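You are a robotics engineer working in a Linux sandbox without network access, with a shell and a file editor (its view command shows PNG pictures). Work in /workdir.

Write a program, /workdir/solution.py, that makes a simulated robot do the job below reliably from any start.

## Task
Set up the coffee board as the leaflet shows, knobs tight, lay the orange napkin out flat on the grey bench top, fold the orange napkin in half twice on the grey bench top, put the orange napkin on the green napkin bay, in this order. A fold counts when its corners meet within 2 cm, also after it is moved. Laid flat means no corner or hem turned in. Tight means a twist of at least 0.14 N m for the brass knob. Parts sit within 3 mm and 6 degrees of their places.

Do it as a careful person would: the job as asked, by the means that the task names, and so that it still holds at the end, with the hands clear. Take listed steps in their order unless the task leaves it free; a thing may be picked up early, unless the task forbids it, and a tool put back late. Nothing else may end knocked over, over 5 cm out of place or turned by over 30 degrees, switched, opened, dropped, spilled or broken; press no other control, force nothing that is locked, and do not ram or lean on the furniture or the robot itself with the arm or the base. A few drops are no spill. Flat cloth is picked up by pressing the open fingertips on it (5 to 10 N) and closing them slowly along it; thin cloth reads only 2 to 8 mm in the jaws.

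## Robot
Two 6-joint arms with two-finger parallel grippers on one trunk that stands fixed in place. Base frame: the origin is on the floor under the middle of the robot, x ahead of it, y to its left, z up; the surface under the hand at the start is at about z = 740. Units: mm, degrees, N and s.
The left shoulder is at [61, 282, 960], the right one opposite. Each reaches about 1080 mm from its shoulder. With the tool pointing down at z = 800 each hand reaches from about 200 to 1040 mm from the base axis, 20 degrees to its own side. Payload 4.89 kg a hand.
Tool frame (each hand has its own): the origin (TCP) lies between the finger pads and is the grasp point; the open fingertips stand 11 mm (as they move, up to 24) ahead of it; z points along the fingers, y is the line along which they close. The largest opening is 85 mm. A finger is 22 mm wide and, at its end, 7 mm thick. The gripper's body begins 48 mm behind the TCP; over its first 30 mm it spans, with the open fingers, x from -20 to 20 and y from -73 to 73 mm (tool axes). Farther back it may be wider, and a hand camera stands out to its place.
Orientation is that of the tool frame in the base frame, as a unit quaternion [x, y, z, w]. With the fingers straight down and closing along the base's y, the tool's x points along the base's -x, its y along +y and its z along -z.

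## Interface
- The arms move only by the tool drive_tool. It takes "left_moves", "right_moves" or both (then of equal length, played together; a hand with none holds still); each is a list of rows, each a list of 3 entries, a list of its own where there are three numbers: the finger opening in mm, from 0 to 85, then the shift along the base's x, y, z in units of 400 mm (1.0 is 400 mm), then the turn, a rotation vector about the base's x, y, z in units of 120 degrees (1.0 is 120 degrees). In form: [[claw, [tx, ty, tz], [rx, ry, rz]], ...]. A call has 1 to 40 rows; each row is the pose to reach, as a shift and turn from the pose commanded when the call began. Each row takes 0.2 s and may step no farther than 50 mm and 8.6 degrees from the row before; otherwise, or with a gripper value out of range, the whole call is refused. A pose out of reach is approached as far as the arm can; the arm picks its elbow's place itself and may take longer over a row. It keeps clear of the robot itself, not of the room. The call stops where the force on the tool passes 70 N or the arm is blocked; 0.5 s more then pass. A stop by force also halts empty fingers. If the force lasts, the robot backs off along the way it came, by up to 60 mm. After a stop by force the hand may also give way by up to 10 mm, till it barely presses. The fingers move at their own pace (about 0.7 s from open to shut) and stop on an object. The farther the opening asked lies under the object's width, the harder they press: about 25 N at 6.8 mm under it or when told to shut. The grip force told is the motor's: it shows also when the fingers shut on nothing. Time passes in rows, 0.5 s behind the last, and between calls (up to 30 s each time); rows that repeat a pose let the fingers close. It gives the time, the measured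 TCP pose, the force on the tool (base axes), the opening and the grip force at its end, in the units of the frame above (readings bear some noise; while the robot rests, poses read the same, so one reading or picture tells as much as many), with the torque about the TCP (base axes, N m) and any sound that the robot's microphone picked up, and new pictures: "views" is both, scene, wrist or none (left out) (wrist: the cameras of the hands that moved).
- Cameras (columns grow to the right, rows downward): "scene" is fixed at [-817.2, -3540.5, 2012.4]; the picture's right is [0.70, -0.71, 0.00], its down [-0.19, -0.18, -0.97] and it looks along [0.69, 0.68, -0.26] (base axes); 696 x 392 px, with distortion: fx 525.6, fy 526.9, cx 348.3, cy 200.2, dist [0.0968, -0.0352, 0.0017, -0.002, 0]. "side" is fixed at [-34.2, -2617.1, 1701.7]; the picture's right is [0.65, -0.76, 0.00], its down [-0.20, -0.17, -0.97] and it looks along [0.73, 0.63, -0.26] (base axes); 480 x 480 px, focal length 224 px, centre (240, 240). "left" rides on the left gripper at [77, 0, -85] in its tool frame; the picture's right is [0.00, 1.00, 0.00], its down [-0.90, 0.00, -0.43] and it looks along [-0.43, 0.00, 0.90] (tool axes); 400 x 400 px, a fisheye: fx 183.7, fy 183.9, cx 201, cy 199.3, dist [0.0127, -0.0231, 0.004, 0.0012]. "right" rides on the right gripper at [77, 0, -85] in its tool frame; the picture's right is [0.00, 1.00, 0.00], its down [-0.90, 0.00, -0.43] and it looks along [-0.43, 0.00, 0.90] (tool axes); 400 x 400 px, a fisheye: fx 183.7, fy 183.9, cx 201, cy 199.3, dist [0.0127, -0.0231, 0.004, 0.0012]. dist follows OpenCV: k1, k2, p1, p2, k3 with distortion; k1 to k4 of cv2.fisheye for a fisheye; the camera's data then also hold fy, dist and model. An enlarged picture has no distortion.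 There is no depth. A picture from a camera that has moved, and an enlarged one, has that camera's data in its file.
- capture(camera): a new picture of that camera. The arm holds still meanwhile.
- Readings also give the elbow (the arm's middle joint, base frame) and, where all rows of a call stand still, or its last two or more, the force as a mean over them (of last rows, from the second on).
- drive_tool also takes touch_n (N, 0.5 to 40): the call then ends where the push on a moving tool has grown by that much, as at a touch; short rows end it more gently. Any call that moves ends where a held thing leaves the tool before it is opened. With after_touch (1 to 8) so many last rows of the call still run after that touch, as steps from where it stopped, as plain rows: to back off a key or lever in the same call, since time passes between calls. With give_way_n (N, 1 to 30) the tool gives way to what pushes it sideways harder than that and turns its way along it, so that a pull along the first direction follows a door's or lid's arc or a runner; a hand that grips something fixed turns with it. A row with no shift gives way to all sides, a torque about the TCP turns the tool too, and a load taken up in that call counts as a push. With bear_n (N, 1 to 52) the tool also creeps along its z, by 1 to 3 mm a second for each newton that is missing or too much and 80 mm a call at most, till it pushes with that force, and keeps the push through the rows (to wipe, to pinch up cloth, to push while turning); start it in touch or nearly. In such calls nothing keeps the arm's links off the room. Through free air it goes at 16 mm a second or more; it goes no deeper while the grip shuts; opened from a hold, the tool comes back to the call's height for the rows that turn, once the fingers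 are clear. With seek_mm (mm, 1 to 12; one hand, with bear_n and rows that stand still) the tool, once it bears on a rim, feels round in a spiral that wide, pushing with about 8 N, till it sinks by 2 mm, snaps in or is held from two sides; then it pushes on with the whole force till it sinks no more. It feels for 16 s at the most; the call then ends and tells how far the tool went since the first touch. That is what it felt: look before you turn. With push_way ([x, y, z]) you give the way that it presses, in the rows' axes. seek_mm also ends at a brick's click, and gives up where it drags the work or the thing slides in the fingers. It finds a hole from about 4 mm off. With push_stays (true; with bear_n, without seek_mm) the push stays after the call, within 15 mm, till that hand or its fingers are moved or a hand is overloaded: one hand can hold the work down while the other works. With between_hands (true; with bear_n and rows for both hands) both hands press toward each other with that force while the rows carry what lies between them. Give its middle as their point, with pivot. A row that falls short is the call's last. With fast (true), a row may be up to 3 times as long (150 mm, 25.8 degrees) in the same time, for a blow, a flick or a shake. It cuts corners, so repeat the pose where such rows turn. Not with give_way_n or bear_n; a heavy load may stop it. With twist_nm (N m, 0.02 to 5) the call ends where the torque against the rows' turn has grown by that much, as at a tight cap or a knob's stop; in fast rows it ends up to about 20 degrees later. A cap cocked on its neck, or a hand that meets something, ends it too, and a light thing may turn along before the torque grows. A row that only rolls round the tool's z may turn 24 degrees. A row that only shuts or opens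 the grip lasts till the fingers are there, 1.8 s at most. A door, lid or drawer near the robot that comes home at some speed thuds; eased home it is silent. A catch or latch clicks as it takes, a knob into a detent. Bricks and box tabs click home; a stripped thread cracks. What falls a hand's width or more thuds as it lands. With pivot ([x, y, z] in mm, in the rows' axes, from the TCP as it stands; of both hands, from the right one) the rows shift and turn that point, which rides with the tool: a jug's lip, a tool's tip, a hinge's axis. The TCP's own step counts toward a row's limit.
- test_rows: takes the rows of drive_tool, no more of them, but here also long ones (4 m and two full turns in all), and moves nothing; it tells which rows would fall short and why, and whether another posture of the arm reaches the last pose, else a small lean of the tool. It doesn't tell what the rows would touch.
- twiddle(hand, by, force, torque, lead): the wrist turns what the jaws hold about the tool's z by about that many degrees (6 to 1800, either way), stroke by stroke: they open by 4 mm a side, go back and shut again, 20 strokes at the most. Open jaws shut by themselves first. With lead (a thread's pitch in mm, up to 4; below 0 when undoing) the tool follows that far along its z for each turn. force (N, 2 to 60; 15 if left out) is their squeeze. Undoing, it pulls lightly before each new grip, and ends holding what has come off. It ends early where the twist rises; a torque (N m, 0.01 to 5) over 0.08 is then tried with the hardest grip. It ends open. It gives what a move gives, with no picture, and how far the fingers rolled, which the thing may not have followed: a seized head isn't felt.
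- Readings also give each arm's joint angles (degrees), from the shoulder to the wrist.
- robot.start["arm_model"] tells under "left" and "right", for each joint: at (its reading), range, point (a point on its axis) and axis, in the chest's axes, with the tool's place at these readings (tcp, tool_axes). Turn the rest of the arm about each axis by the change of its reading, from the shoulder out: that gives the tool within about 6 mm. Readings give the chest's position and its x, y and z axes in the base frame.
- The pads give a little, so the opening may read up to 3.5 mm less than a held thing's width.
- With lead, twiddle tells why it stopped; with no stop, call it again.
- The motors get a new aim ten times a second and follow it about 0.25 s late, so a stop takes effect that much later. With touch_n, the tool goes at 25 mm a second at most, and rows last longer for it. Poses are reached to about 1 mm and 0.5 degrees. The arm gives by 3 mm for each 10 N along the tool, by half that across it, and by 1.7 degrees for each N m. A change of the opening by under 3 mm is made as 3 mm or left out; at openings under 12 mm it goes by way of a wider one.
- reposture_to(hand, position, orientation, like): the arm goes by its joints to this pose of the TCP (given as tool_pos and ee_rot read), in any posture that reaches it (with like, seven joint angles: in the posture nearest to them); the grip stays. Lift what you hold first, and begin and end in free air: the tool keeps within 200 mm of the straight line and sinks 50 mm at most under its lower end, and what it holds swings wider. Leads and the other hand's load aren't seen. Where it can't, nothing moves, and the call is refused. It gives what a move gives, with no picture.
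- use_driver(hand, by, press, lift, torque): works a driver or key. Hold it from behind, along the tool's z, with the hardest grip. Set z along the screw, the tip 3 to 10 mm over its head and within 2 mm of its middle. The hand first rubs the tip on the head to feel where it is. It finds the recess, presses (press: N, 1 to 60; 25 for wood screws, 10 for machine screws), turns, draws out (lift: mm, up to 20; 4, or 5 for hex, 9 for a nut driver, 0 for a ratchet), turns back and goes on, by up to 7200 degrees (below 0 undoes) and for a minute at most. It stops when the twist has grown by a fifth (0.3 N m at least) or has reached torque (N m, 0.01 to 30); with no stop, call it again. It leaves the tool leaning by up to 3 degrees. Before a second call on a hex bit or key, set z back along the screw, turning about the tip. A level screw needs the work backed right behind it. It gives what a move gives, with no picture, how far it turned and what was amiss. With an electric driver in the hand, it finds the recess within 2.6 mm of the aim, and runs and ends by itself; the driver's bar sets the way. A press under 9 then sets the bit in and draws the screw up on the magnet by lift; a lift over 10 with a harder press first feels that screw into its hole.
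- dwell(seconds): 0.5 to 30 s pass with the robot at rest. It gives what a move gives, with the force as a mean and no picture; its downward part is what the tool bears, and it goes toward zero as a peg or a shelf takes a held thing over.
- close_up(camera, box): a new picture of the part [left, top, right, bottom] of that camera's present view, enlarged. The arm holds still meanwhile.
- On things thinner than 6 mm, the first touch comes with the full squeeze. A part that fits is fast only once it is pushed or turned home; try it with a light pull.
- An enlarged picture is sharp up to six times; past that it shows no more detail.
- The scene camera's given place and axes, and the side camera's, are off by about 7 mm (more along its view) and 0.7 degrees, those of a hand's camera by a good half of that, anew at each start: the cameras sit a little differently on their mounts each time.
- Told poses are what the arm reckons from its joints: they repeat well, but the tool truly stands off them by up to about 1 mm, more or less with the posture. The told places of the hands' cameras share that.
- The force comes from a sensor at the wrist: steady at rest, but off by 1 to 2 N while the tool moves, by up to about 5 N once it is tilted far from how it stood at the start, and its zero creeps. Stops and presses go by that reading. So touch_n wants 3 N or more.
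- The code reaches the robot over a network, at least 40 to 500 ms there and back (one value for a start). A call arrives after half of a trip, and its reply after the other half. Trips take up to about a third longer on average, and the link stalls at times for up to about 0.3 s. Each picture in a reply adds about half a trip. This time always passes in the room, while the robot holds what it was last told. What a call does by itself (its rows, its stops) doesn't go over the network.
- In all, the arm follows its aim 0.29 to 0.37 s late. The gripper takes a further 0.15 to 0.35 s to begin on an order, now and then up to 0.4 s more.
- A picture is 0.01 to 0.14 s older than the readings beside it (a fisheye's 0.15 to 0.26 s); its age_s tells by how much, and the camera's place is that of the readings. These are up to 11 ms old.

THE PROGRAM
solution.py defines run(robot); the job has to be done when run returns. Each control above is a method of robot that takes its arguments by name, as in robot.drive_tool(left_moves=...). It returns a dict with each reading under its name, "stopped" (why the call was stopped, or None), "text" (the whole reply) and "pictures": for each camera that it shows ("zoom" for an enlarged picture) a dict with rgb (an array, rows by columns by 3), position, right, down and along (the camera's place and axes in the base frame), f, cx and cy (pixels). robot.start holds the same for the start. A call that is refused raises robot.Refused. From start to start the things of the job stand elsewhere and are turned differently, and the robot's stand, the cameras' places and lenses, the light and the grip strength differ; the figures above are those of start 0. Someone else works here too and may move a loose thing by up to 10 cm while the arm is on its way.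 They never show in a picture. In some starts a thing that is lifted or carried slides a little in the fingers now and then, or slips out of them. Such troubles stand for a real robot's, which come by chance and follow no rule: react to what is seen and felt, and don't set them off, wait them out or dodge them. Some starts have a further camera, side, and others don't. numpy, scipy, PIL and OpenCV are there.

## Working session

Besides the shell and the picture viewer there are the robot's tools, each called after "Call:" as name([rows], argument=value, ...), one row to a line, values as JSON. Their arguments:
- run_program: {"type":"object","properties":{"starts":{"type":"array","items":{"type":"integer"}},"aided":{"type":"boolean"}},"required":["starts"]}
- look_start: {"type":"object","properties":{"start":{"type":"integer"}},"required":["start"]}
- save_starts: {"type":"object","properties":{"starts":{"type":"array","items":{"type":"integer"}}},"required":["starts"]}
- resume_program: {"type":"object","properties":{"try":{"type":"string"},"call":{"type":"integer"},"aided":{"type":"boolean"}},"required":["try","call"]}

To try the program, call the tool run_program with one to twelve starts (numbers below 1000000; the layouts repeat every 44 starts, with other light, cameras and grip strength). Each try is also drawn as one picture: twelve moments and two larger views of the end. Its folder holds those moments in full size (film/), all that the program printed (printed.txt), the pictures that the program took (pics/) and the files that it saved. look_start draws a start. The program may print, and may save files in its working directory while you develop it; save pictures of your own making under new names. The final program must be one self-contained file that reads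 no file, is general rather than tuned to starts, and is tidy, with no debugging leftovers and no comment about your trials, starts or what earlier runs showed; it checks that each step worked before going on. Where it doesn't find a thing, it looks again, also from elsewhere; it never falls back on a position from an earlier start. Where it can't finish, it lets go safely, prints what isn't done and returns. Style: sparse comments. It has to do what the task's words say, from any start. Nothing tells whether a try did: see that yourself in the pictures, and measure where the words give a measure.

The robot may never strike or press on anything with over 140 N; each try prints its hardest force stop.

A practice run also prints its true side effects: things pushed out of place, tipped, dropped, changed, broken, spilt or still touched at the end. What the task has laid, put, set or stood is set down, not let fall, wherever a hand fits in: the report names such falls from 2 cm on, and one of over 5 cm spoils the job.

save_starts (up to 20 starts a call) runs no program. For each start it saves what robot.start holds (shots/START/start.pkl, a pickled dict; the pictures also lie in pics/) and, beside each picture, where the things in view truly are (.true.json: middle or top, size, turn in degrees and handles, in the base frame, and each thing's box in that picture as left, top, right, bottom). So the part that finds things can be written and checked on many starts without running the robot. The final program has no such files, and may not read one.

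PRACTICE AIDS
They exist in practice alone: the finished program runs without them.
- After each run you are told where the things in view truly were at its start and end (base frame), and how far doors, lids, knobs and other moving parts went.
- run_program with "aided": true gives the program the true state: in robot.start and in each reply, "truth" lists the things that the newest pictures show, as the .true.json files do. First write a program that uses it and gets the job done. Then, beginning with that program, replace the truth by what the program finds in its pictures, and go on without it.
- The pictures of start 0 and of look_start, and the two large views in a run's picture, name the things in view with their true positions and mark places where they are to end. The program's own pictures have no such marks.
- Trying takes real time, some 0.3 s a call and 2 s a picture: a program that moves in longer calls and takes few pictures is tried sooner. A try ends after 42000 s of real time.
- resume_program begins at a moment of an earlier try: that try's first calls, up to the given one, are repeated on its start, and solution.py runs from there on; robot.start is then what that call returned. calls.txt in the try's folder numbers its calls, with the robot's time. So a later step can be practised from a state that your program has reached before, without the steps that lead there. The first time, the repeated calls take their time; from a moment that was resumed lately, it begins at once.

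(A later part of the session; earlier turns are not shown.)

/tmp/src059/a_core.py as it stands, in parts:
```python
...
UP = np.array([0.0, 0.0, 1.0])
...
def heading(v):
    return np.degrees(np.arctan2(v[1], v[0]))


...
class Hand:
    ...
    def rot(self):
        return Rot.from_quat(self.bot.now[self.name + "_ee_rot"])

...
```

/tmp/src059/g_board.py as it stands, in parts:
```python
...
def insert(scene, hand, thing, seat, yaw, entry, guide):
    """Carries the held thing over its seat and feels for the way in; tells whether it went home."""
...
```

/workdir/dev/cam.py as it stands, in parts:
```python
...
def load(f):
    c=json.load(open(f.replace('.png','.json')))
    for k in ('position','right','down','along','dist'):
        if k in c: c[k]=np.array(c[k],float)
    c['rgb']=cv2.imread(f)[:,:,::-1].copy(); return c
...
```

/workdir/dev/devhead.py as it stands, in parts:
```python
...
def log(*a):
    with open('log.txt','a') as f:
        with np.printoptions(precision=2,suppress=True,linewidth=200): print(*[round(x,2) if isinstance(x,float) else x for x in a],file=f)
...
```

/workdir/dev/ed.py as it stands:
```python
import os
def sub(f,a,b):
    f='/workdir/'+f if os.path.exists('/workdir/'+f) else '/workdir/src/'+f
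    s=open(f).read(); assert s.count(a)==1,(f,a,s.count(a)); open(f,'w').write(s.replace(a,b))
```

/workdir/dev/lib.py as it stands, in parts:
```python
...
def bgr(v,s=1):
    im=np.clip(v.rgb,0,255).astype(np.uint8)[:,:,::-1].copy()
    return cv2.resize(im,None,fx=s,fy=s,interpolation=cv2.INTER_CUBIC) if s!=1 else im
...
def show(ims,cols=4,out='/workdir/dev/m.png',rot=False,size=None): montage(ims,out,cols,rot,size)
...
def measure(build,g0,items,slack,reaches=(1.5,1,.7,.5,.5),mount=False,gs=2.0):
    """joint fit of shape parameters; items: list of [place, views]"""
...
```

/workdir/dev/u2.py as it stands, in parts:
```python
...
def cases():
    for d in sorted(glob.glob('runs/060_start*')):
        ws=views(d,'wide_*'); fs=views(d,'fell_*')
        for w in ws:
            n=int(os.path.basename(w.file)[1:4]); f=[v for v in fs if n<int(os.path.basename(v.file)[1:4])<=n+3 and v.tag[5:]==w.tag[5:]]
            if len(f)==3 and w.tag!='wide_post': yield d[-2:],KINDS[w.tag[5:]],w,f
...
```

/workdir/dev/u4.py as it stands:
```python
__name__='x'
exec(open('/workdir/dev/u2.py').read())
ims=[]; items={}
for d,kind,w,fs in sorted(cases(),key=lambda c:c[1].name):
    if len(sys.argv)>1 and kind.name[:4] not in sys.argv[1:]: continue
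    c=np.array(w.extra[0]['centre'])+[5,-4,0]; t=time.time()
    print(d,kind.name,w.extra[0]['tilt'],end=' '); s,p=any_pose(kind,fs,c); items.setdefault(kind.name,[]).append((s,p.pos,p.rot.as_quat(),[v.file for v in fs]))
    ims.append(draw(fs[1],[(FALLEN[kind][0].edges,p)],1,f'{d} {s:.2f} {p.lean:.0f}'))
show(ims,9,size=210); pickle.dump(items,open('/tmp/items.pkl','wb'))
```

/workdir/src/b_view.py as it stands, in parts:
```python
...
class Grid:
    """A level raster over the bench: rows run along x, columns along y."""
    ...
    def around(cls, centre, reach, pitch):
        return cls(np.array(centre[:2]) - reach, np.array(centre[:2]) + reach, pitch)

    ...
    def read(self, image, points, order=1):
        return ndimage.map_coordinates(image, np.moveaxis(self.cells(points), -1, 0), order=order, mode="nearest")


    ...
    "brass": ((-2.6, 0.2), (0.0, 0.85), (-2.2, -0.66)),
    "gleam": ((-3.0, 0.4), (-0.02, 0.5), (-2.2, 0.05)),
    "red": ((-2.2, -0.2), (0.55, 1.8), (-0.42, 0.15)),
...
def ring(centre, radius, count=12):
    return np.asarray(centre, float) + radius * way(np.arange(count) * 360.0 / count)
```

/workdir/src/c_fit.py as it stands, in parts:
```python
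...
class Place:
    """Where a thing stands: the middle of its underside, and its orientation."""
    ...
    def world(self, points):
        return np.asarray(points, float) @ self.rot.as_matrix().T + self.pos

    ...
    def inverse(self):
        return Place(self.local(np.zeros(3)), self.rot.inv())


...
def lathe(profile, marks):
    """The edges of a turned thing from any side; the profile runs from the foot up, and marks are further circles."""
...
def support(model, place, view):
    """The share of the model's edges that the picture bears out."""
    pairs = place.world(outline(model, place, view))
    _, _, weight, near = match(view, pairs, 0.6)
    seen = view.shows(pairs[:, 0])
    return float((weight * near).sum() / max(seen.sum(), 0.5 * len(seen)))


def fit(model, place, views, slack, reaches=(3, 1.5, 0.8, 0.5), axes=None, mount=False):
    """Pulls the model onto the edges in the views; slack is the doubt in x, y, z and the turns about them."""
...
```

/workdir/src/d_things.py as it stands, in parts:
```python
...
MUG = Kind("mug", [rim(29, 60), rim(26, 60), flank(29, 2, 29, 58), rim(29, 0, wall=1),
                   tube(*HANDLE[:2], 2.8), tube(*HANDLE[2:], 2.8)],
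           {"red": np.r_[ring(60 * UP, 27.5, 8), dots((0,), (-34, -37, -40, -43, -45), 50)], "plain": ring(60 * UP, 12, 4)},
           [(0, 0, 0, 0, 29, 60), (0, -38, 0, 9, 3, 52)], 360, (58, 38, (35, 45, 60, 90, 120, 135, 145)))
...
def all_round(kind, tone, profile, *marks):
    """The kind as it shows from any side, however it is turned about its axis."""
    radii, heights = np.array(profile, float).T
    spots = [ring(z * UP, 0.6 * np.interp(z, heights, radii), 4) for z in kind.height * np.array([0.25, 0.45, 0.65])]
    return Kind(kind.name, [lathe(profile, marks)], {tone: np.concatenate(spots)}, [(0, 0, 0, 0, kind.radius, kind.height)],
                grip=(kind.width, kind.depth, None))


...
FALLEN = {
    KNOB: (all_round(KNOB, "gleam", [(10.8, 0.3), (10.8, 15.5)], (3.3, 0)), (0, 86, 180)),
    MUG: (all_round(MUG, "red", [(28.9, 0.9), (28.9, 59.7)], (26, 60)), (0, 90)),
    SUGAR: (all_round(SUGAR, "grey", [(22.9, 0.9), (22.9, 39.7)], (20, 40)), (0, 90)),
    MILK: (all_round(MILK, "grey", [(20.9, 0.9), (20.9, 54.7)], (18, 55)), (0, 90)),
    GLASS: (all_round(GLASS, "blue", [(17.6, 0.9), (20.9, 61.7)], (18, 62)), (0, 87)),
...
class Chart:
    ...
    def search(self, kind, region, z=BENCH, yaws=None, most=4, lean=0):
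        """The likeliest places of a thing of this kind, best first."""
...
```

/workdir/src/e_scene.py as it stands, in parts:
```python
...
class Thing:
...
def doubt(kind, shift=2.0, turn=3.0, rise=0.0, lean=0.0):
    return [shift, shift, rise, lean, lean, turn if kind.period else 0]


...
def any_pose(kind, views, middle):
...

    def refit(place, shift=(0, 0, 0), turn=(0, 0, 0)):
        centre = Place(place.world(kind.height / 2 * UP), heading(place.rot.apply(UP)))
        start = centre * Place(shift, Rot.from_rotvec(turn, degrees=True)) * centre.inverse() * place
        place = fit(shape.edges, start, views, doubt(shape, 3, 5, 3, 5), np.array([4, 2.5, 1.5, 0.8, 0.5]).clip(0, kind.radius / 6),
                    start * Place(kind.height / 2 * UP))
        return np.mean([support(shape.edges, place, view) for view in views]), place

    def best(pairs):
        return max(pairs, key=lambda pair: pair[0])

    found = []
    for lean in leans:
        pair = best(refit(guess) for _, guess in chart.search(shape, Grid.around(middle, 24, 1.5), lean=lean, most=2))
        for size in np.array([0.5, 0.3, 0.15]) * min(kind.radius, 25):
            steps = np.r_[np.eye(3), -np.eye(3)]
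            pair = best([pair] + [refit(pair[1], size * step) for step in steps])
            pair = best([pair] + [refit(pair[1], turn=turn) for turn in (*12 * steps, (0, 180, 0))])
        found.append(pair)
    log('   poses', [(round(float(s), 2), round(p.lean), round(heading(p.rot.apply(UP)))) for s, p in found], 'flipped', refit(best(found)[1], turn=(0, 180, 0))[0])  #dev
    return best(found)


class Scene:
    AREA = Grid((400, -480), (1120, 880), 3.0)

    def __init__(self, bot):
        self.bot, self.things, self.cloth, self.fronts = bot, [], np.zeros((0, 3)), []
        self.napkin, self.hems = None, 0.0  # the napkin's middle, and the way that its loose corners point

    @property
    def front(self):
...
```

View /workdir/dev/m.png

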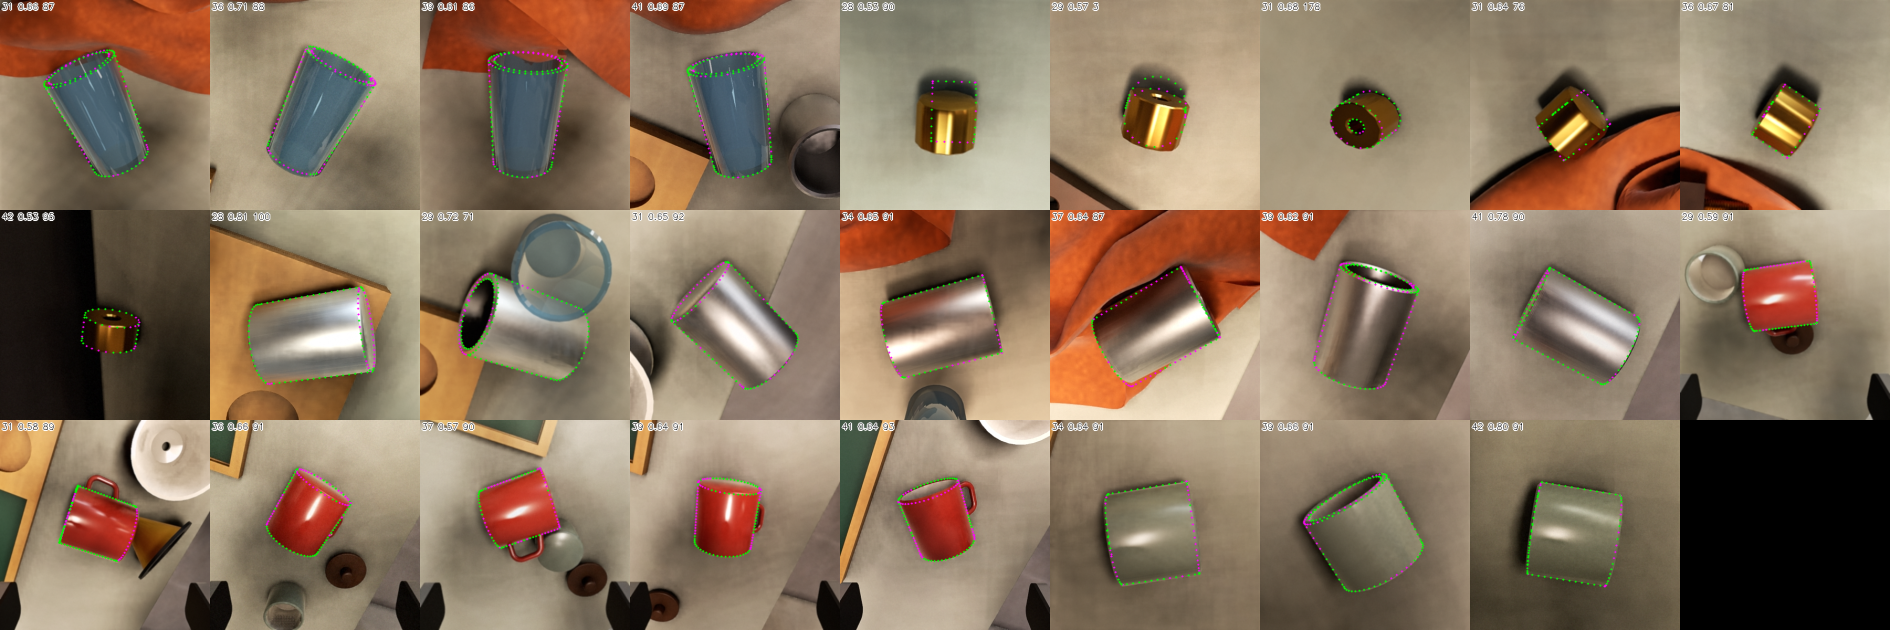

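```bash
cd /workdir && python3 - <<'E'
import sys,re; sys.path.insert(0,'dev')
from ed import sub
s=open('src/e_scene.py').read()
a=s.index('    def refit(place, shift'); b=s.index('class Scene:')
s=s[:a]+'''    def refit(place, shift=(0, 0, 0), turn=(0, 0, 0)):
        centre = Place(place.world(kind.height / 2 * UP), heading(place.rot.apply(UP)))
        start = centre * Place(shift, Rot.from_rotvec(turn, degrees=True)) * centre.inverse() * place
        place = fit(shape.edges, start, views, doubt(shape, 3, 5, 3, 5), np.minimum((4, 2.5, 1.5, 1), kind.radius / 5),
                    start * Place(kind.height / 2 * UP))
        singly = [fit(shape.edges, place, [view], doubt(shape, 0.5, 0.5, 0.5, 0.5), (1, 0.5)) for view in views]
        return np.mean([support(shape.edges, own, view) for own, view in zip(singly, views)]), place

    def best(pairs):
        return max(pairs, key=lambda pair: pair[0])

    found, steps = [], np.r_[np.eye(3), -np.eye(3)]
    for lean in leans:
        _, guess = chart.search(shape, Grid.around(middle, 24, 1.5), lean=lean)[0]
        pair = best(refit(guess, turn=(0, 0, yaw)) for yaw in range(0, 360 if lean % 180 else 1, 30))
        for size in np.array([0.5, 0.25]) * min(kind.radius, 25):
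            pair = best([pair] + [refit(pair[1], size * step) for step in steps])
            pair = best([pair] + [refit(pair[1], turn=turn) for turn in (*12 * steps, (0, 180, 0), (0, 0, 90), (0, 0, -90))])
        found.append(pair)
    log('   poses', [(round(float(s), 2), round(p.lean), round(heading(p.rot.apply(UP)))) for s, p in found], 'flipped', round(refit(best(found)[1], turn=(0, 180, 0))[0], 2))  #dev
    return best(found)


'''+s[b:]
open('src/e_scene.py','w').write(s)
sub('d_things.py','(3.3, 0))','(3, 0), (3.9, 0))')
E
cat >> dev/u4.py <<'E'
E
time python3 dev/u4.py knob milk suga "mug" | cut -c1-130
cat > dev/u5.py <<'E'
__name__='x'
exec(open('/workdir/dev/u2.py').read())
items=pickle.load(open('/tmp/items.pkl','rb')); V={v.file:v for c in cases() for v in c[3]}
G={'mug':(28.9,.9,28.9,59.7,26),'milk pot':(20.9,.9,20.9,54.7,18),'sugar pot':(22.9,.9,22.9,39.7,20),'knob':(10.8,.3,10.8,15.5,3.5)}
for n,g in G.items():
    its=[[Place(p,Rot.from_quat(q)),[V[f]]] for s,p,q,fs in items[n] for f in fs]
    print(n,measure(lambda r0,z0,r1,z1,m:[lathe([(r0,z0),(r1,z1)],[(m,z0-.3 if n=='knob' else z1+.3)])],dict(zip('r0 z0 r1 z1 m'.split(),g)),its,[.5,.5,.3,.5,.5,.5]))
E
python3 dev/u5.py
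```

```text
28 knob 86    poses [(0.56, 11, 96), (0.8, 87, -74), (0.58, 4, 55)] flipped 0.75
29 knob 86    poses [(0.56, 4, 67), (0.36, 85, -80), (0.55, 17, 166)] flipped 0.44
31 knob 180    poses [(0.76, 6, 29), (0.47, 95, -164), (0.73, 5, 34)] flipped 0.64
31 knob 86    poses [(0.65, 17, -168), (0.47, 81, -52), (0.56, 13, -70)] flipped 0.47
36 knob 86    poses [(0.56, 3, -38), (0.71, 82, 168), (0.5, 4, 48)] flipped 0.59
42 knob 86    poses [(0.37, 12, -134), (0.59, 93, -90), (0.3, 4, -129)] flipped 0.48
28 milk pot 101    poses [(0.37, 170, -6), (0.84, 101, 33)] flipped 0.76
29 milk pot 70    poses [(0.31, 176, -94), (0.77, 71, -7)] flipped 0.68
31 milk pot 91    poses [(0.33, 175, 86), (0.72, 87, -27)] flipped 0.7
34 milk pot 90    poses [(0.37, 175, -59), (0.81, 91, 36)] flipped 0.74
37 milk pot 89    poses [(0.39, 173, 110), (0.71, 87, 50)] flipped 0.62
39 milk pot 90    poses [(0.27, 167, -119), (0.74, 92, -88)] flipped 0.72
41 milk pot 90    poses [(0.29, 12, 154), (0.78, 91, 170)] flipped 0.7
29 mug 90    poses [(0.27, 172, -114), (0.66, 91, 28)] flipped 0.58
31 mug 90    poses [(0.39, 173, -62), (0.62, 89, 0)] flipped 0.55
36 mug 90    poses [(0.25, 14, 122), (0.72, 91, 78)] flipped 0.67
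37 mug 90    poses [(0.3, 174, 139), (0.67, 89, -141)] flipped 0.64
39 mug 90    poses [(0.32, 174, 163), (0.69, 91, 102)] flipped 0.63
41 mug 90    poses [(0.31, 174, -89), (0.7, 93, 127)] flipped 0.68
34 sugar pot 90    poses [(0.39, 170, 50), (0.71, 91, 30)] flipped 0.65
39 sugar pot 90    poses [(0.33, 164, 44), (0.74, 91, -42)] flipped 0.68
42 sugar pot 90    poses [(0.4, 176, 12), (0.83, 90, 11)] flipped 0.77
mug {'r0': 28.79, 'z0': 0.19, 'r1': 28.75, 'z1': 59.9, 'm': 26.58}
milk pot {'r0': 20.96, 'z0': 0.69, 'r1': 21.03, 'z1': 54.81, 'm': 17.68}
sugar pot {'r0': 23.04, 'z0': 0.54, 'r1': 23.07, 'z1': 39.87, 'm': 19.58}
knob {'r0': 10.84, 'z0': 0.12, 'r1': 10.78, 'z1': 15.93, 'm': 3.91}
real	1m3.133s
user	1m3.136s
sys	0m0.143s
```

View /workdir/dev/m.png

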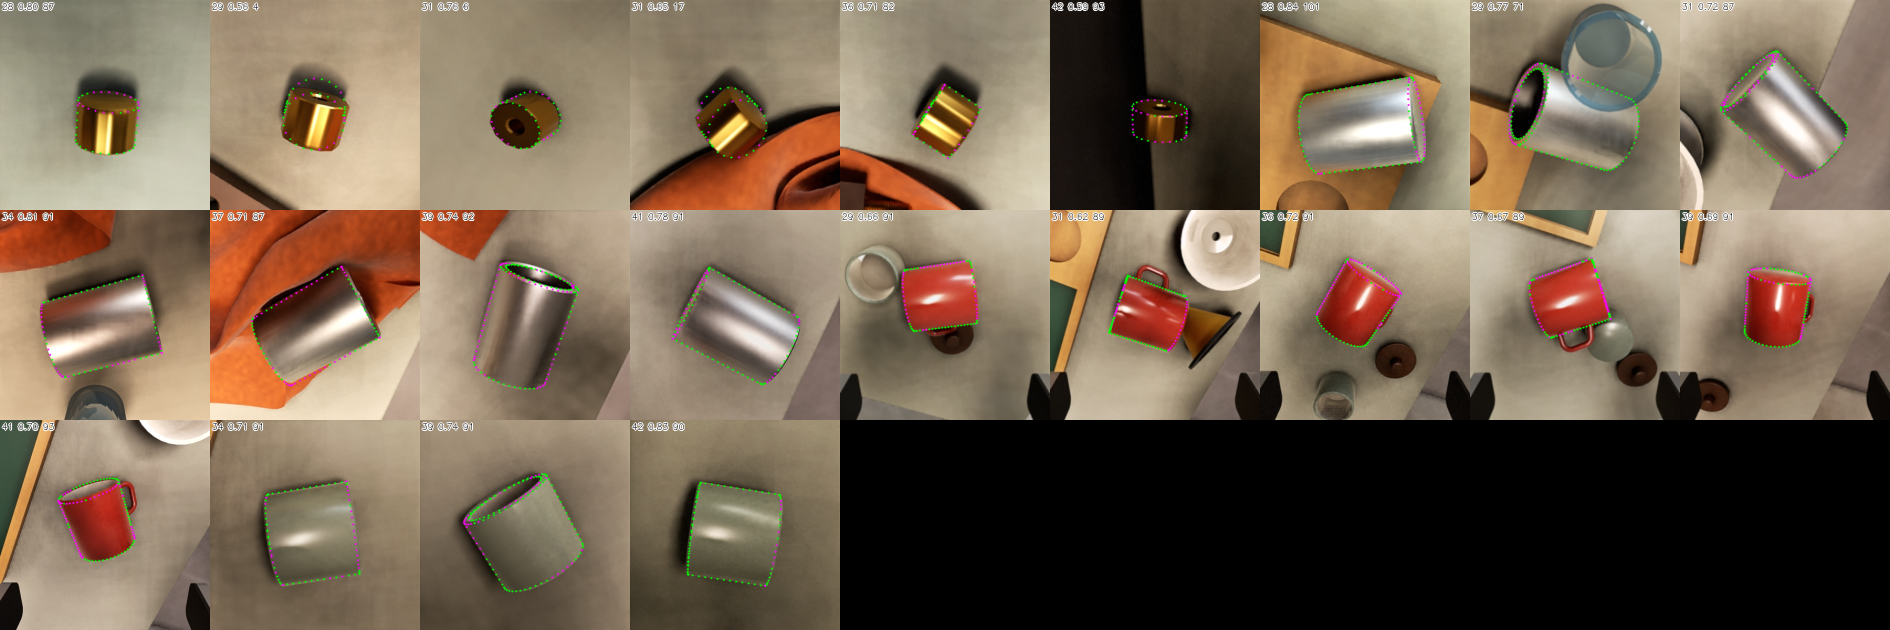

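```bash
cd /workdir && python3 - <<'E'
import sys,re; sys.path.insert(0,'dev')
from ed import sub
sub('b_view.py','(-0.02, 0.5), (-2.2, 0.05))','(-0.02, 0.6), (-2.2, -0.35))')
sub('d_things.py','[ring(z * UP, 0.6 * np.interp(z, heights, radii), 4) for z in kind.height * np.array([0.25, 0.45, 0.65])]','[ring(z * UP, 0.8 * np.interp(z, heights, radii), 6) for z in kind.height * np.array([0.1, 0.45, 0.8])]')
sub('d_things.py','[(10.8, 0.3), (10.8, 15.5)], (3, 0), (3.9, 0))','[(10.8, 0.1), (10.8, 15.9)], (3.9, 0))')
sub('d_things.py','[(28.9, 0.9), (28.9, 59.7)], (26, 60)','[(28.8, 0.2), (28.8, 59.9)], (26.5, 60)')
sub('d_things.py','[(22.9, 0.9), (22.9, 39.7)], (20, 40)','[(23, 0.5), (23, 39.9)], (19.7, 40)')
sub('d_things.py','[(20.9, 0.9), (20.9, 54.7)], (18, 55)','[(21, 0.7), (21, 54.8)], (17.8, 55)')
E
time python3 dev/u4.py knob | cut -c1-130; cp dev/m.png /tmp/a.png
cat > dev/u5.py <<'E'
__name__='x'
exec(open('/workdir/dev/u2.py').read())
ims=[]
for d,kind,w,fs in cases():
    if kind is MUG: ims+=[bgr(v)[100:300,100:300] for v in fs]
a=cv2.imread('/tmp/a.png')
ims+=[a[:210,210*k:210*k+210] for k in range(6)]
show(ims,6,size=260)
E
python3 dev/u5.py
```

```text
28 knob 86    poses [(0.58, 5, 91), (0.91, 88, -73), (0.57, 5, 95)] flipped 0.82
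29 knob 86    poses [(0.56, 6, 90), (0.85, 86, 97), (0.56, 5, 66)] flipped 0.76
31 knob 180    poses [(0.82, 4, 42), (0.51, 79, -167), (0.81, 4, 36)] flipped 0.73
31 knob 86    poses [(0.62, 16, -168), (0.84, 86, -116), (0.58, 17, -167)] flipped 0.72
36 knob 86    poses [(0.55, 4, 59), (0.8, 93, -13), (0.52, 165, -109)] flipped 0.79
42 knob 86    poses [(0.35, 11, -158), (0.55, 94, -94), (0.33, 172, 31)] flipped 0.52
real	0m18.012s
user	0m18.086s
sys	0m0.124s
```

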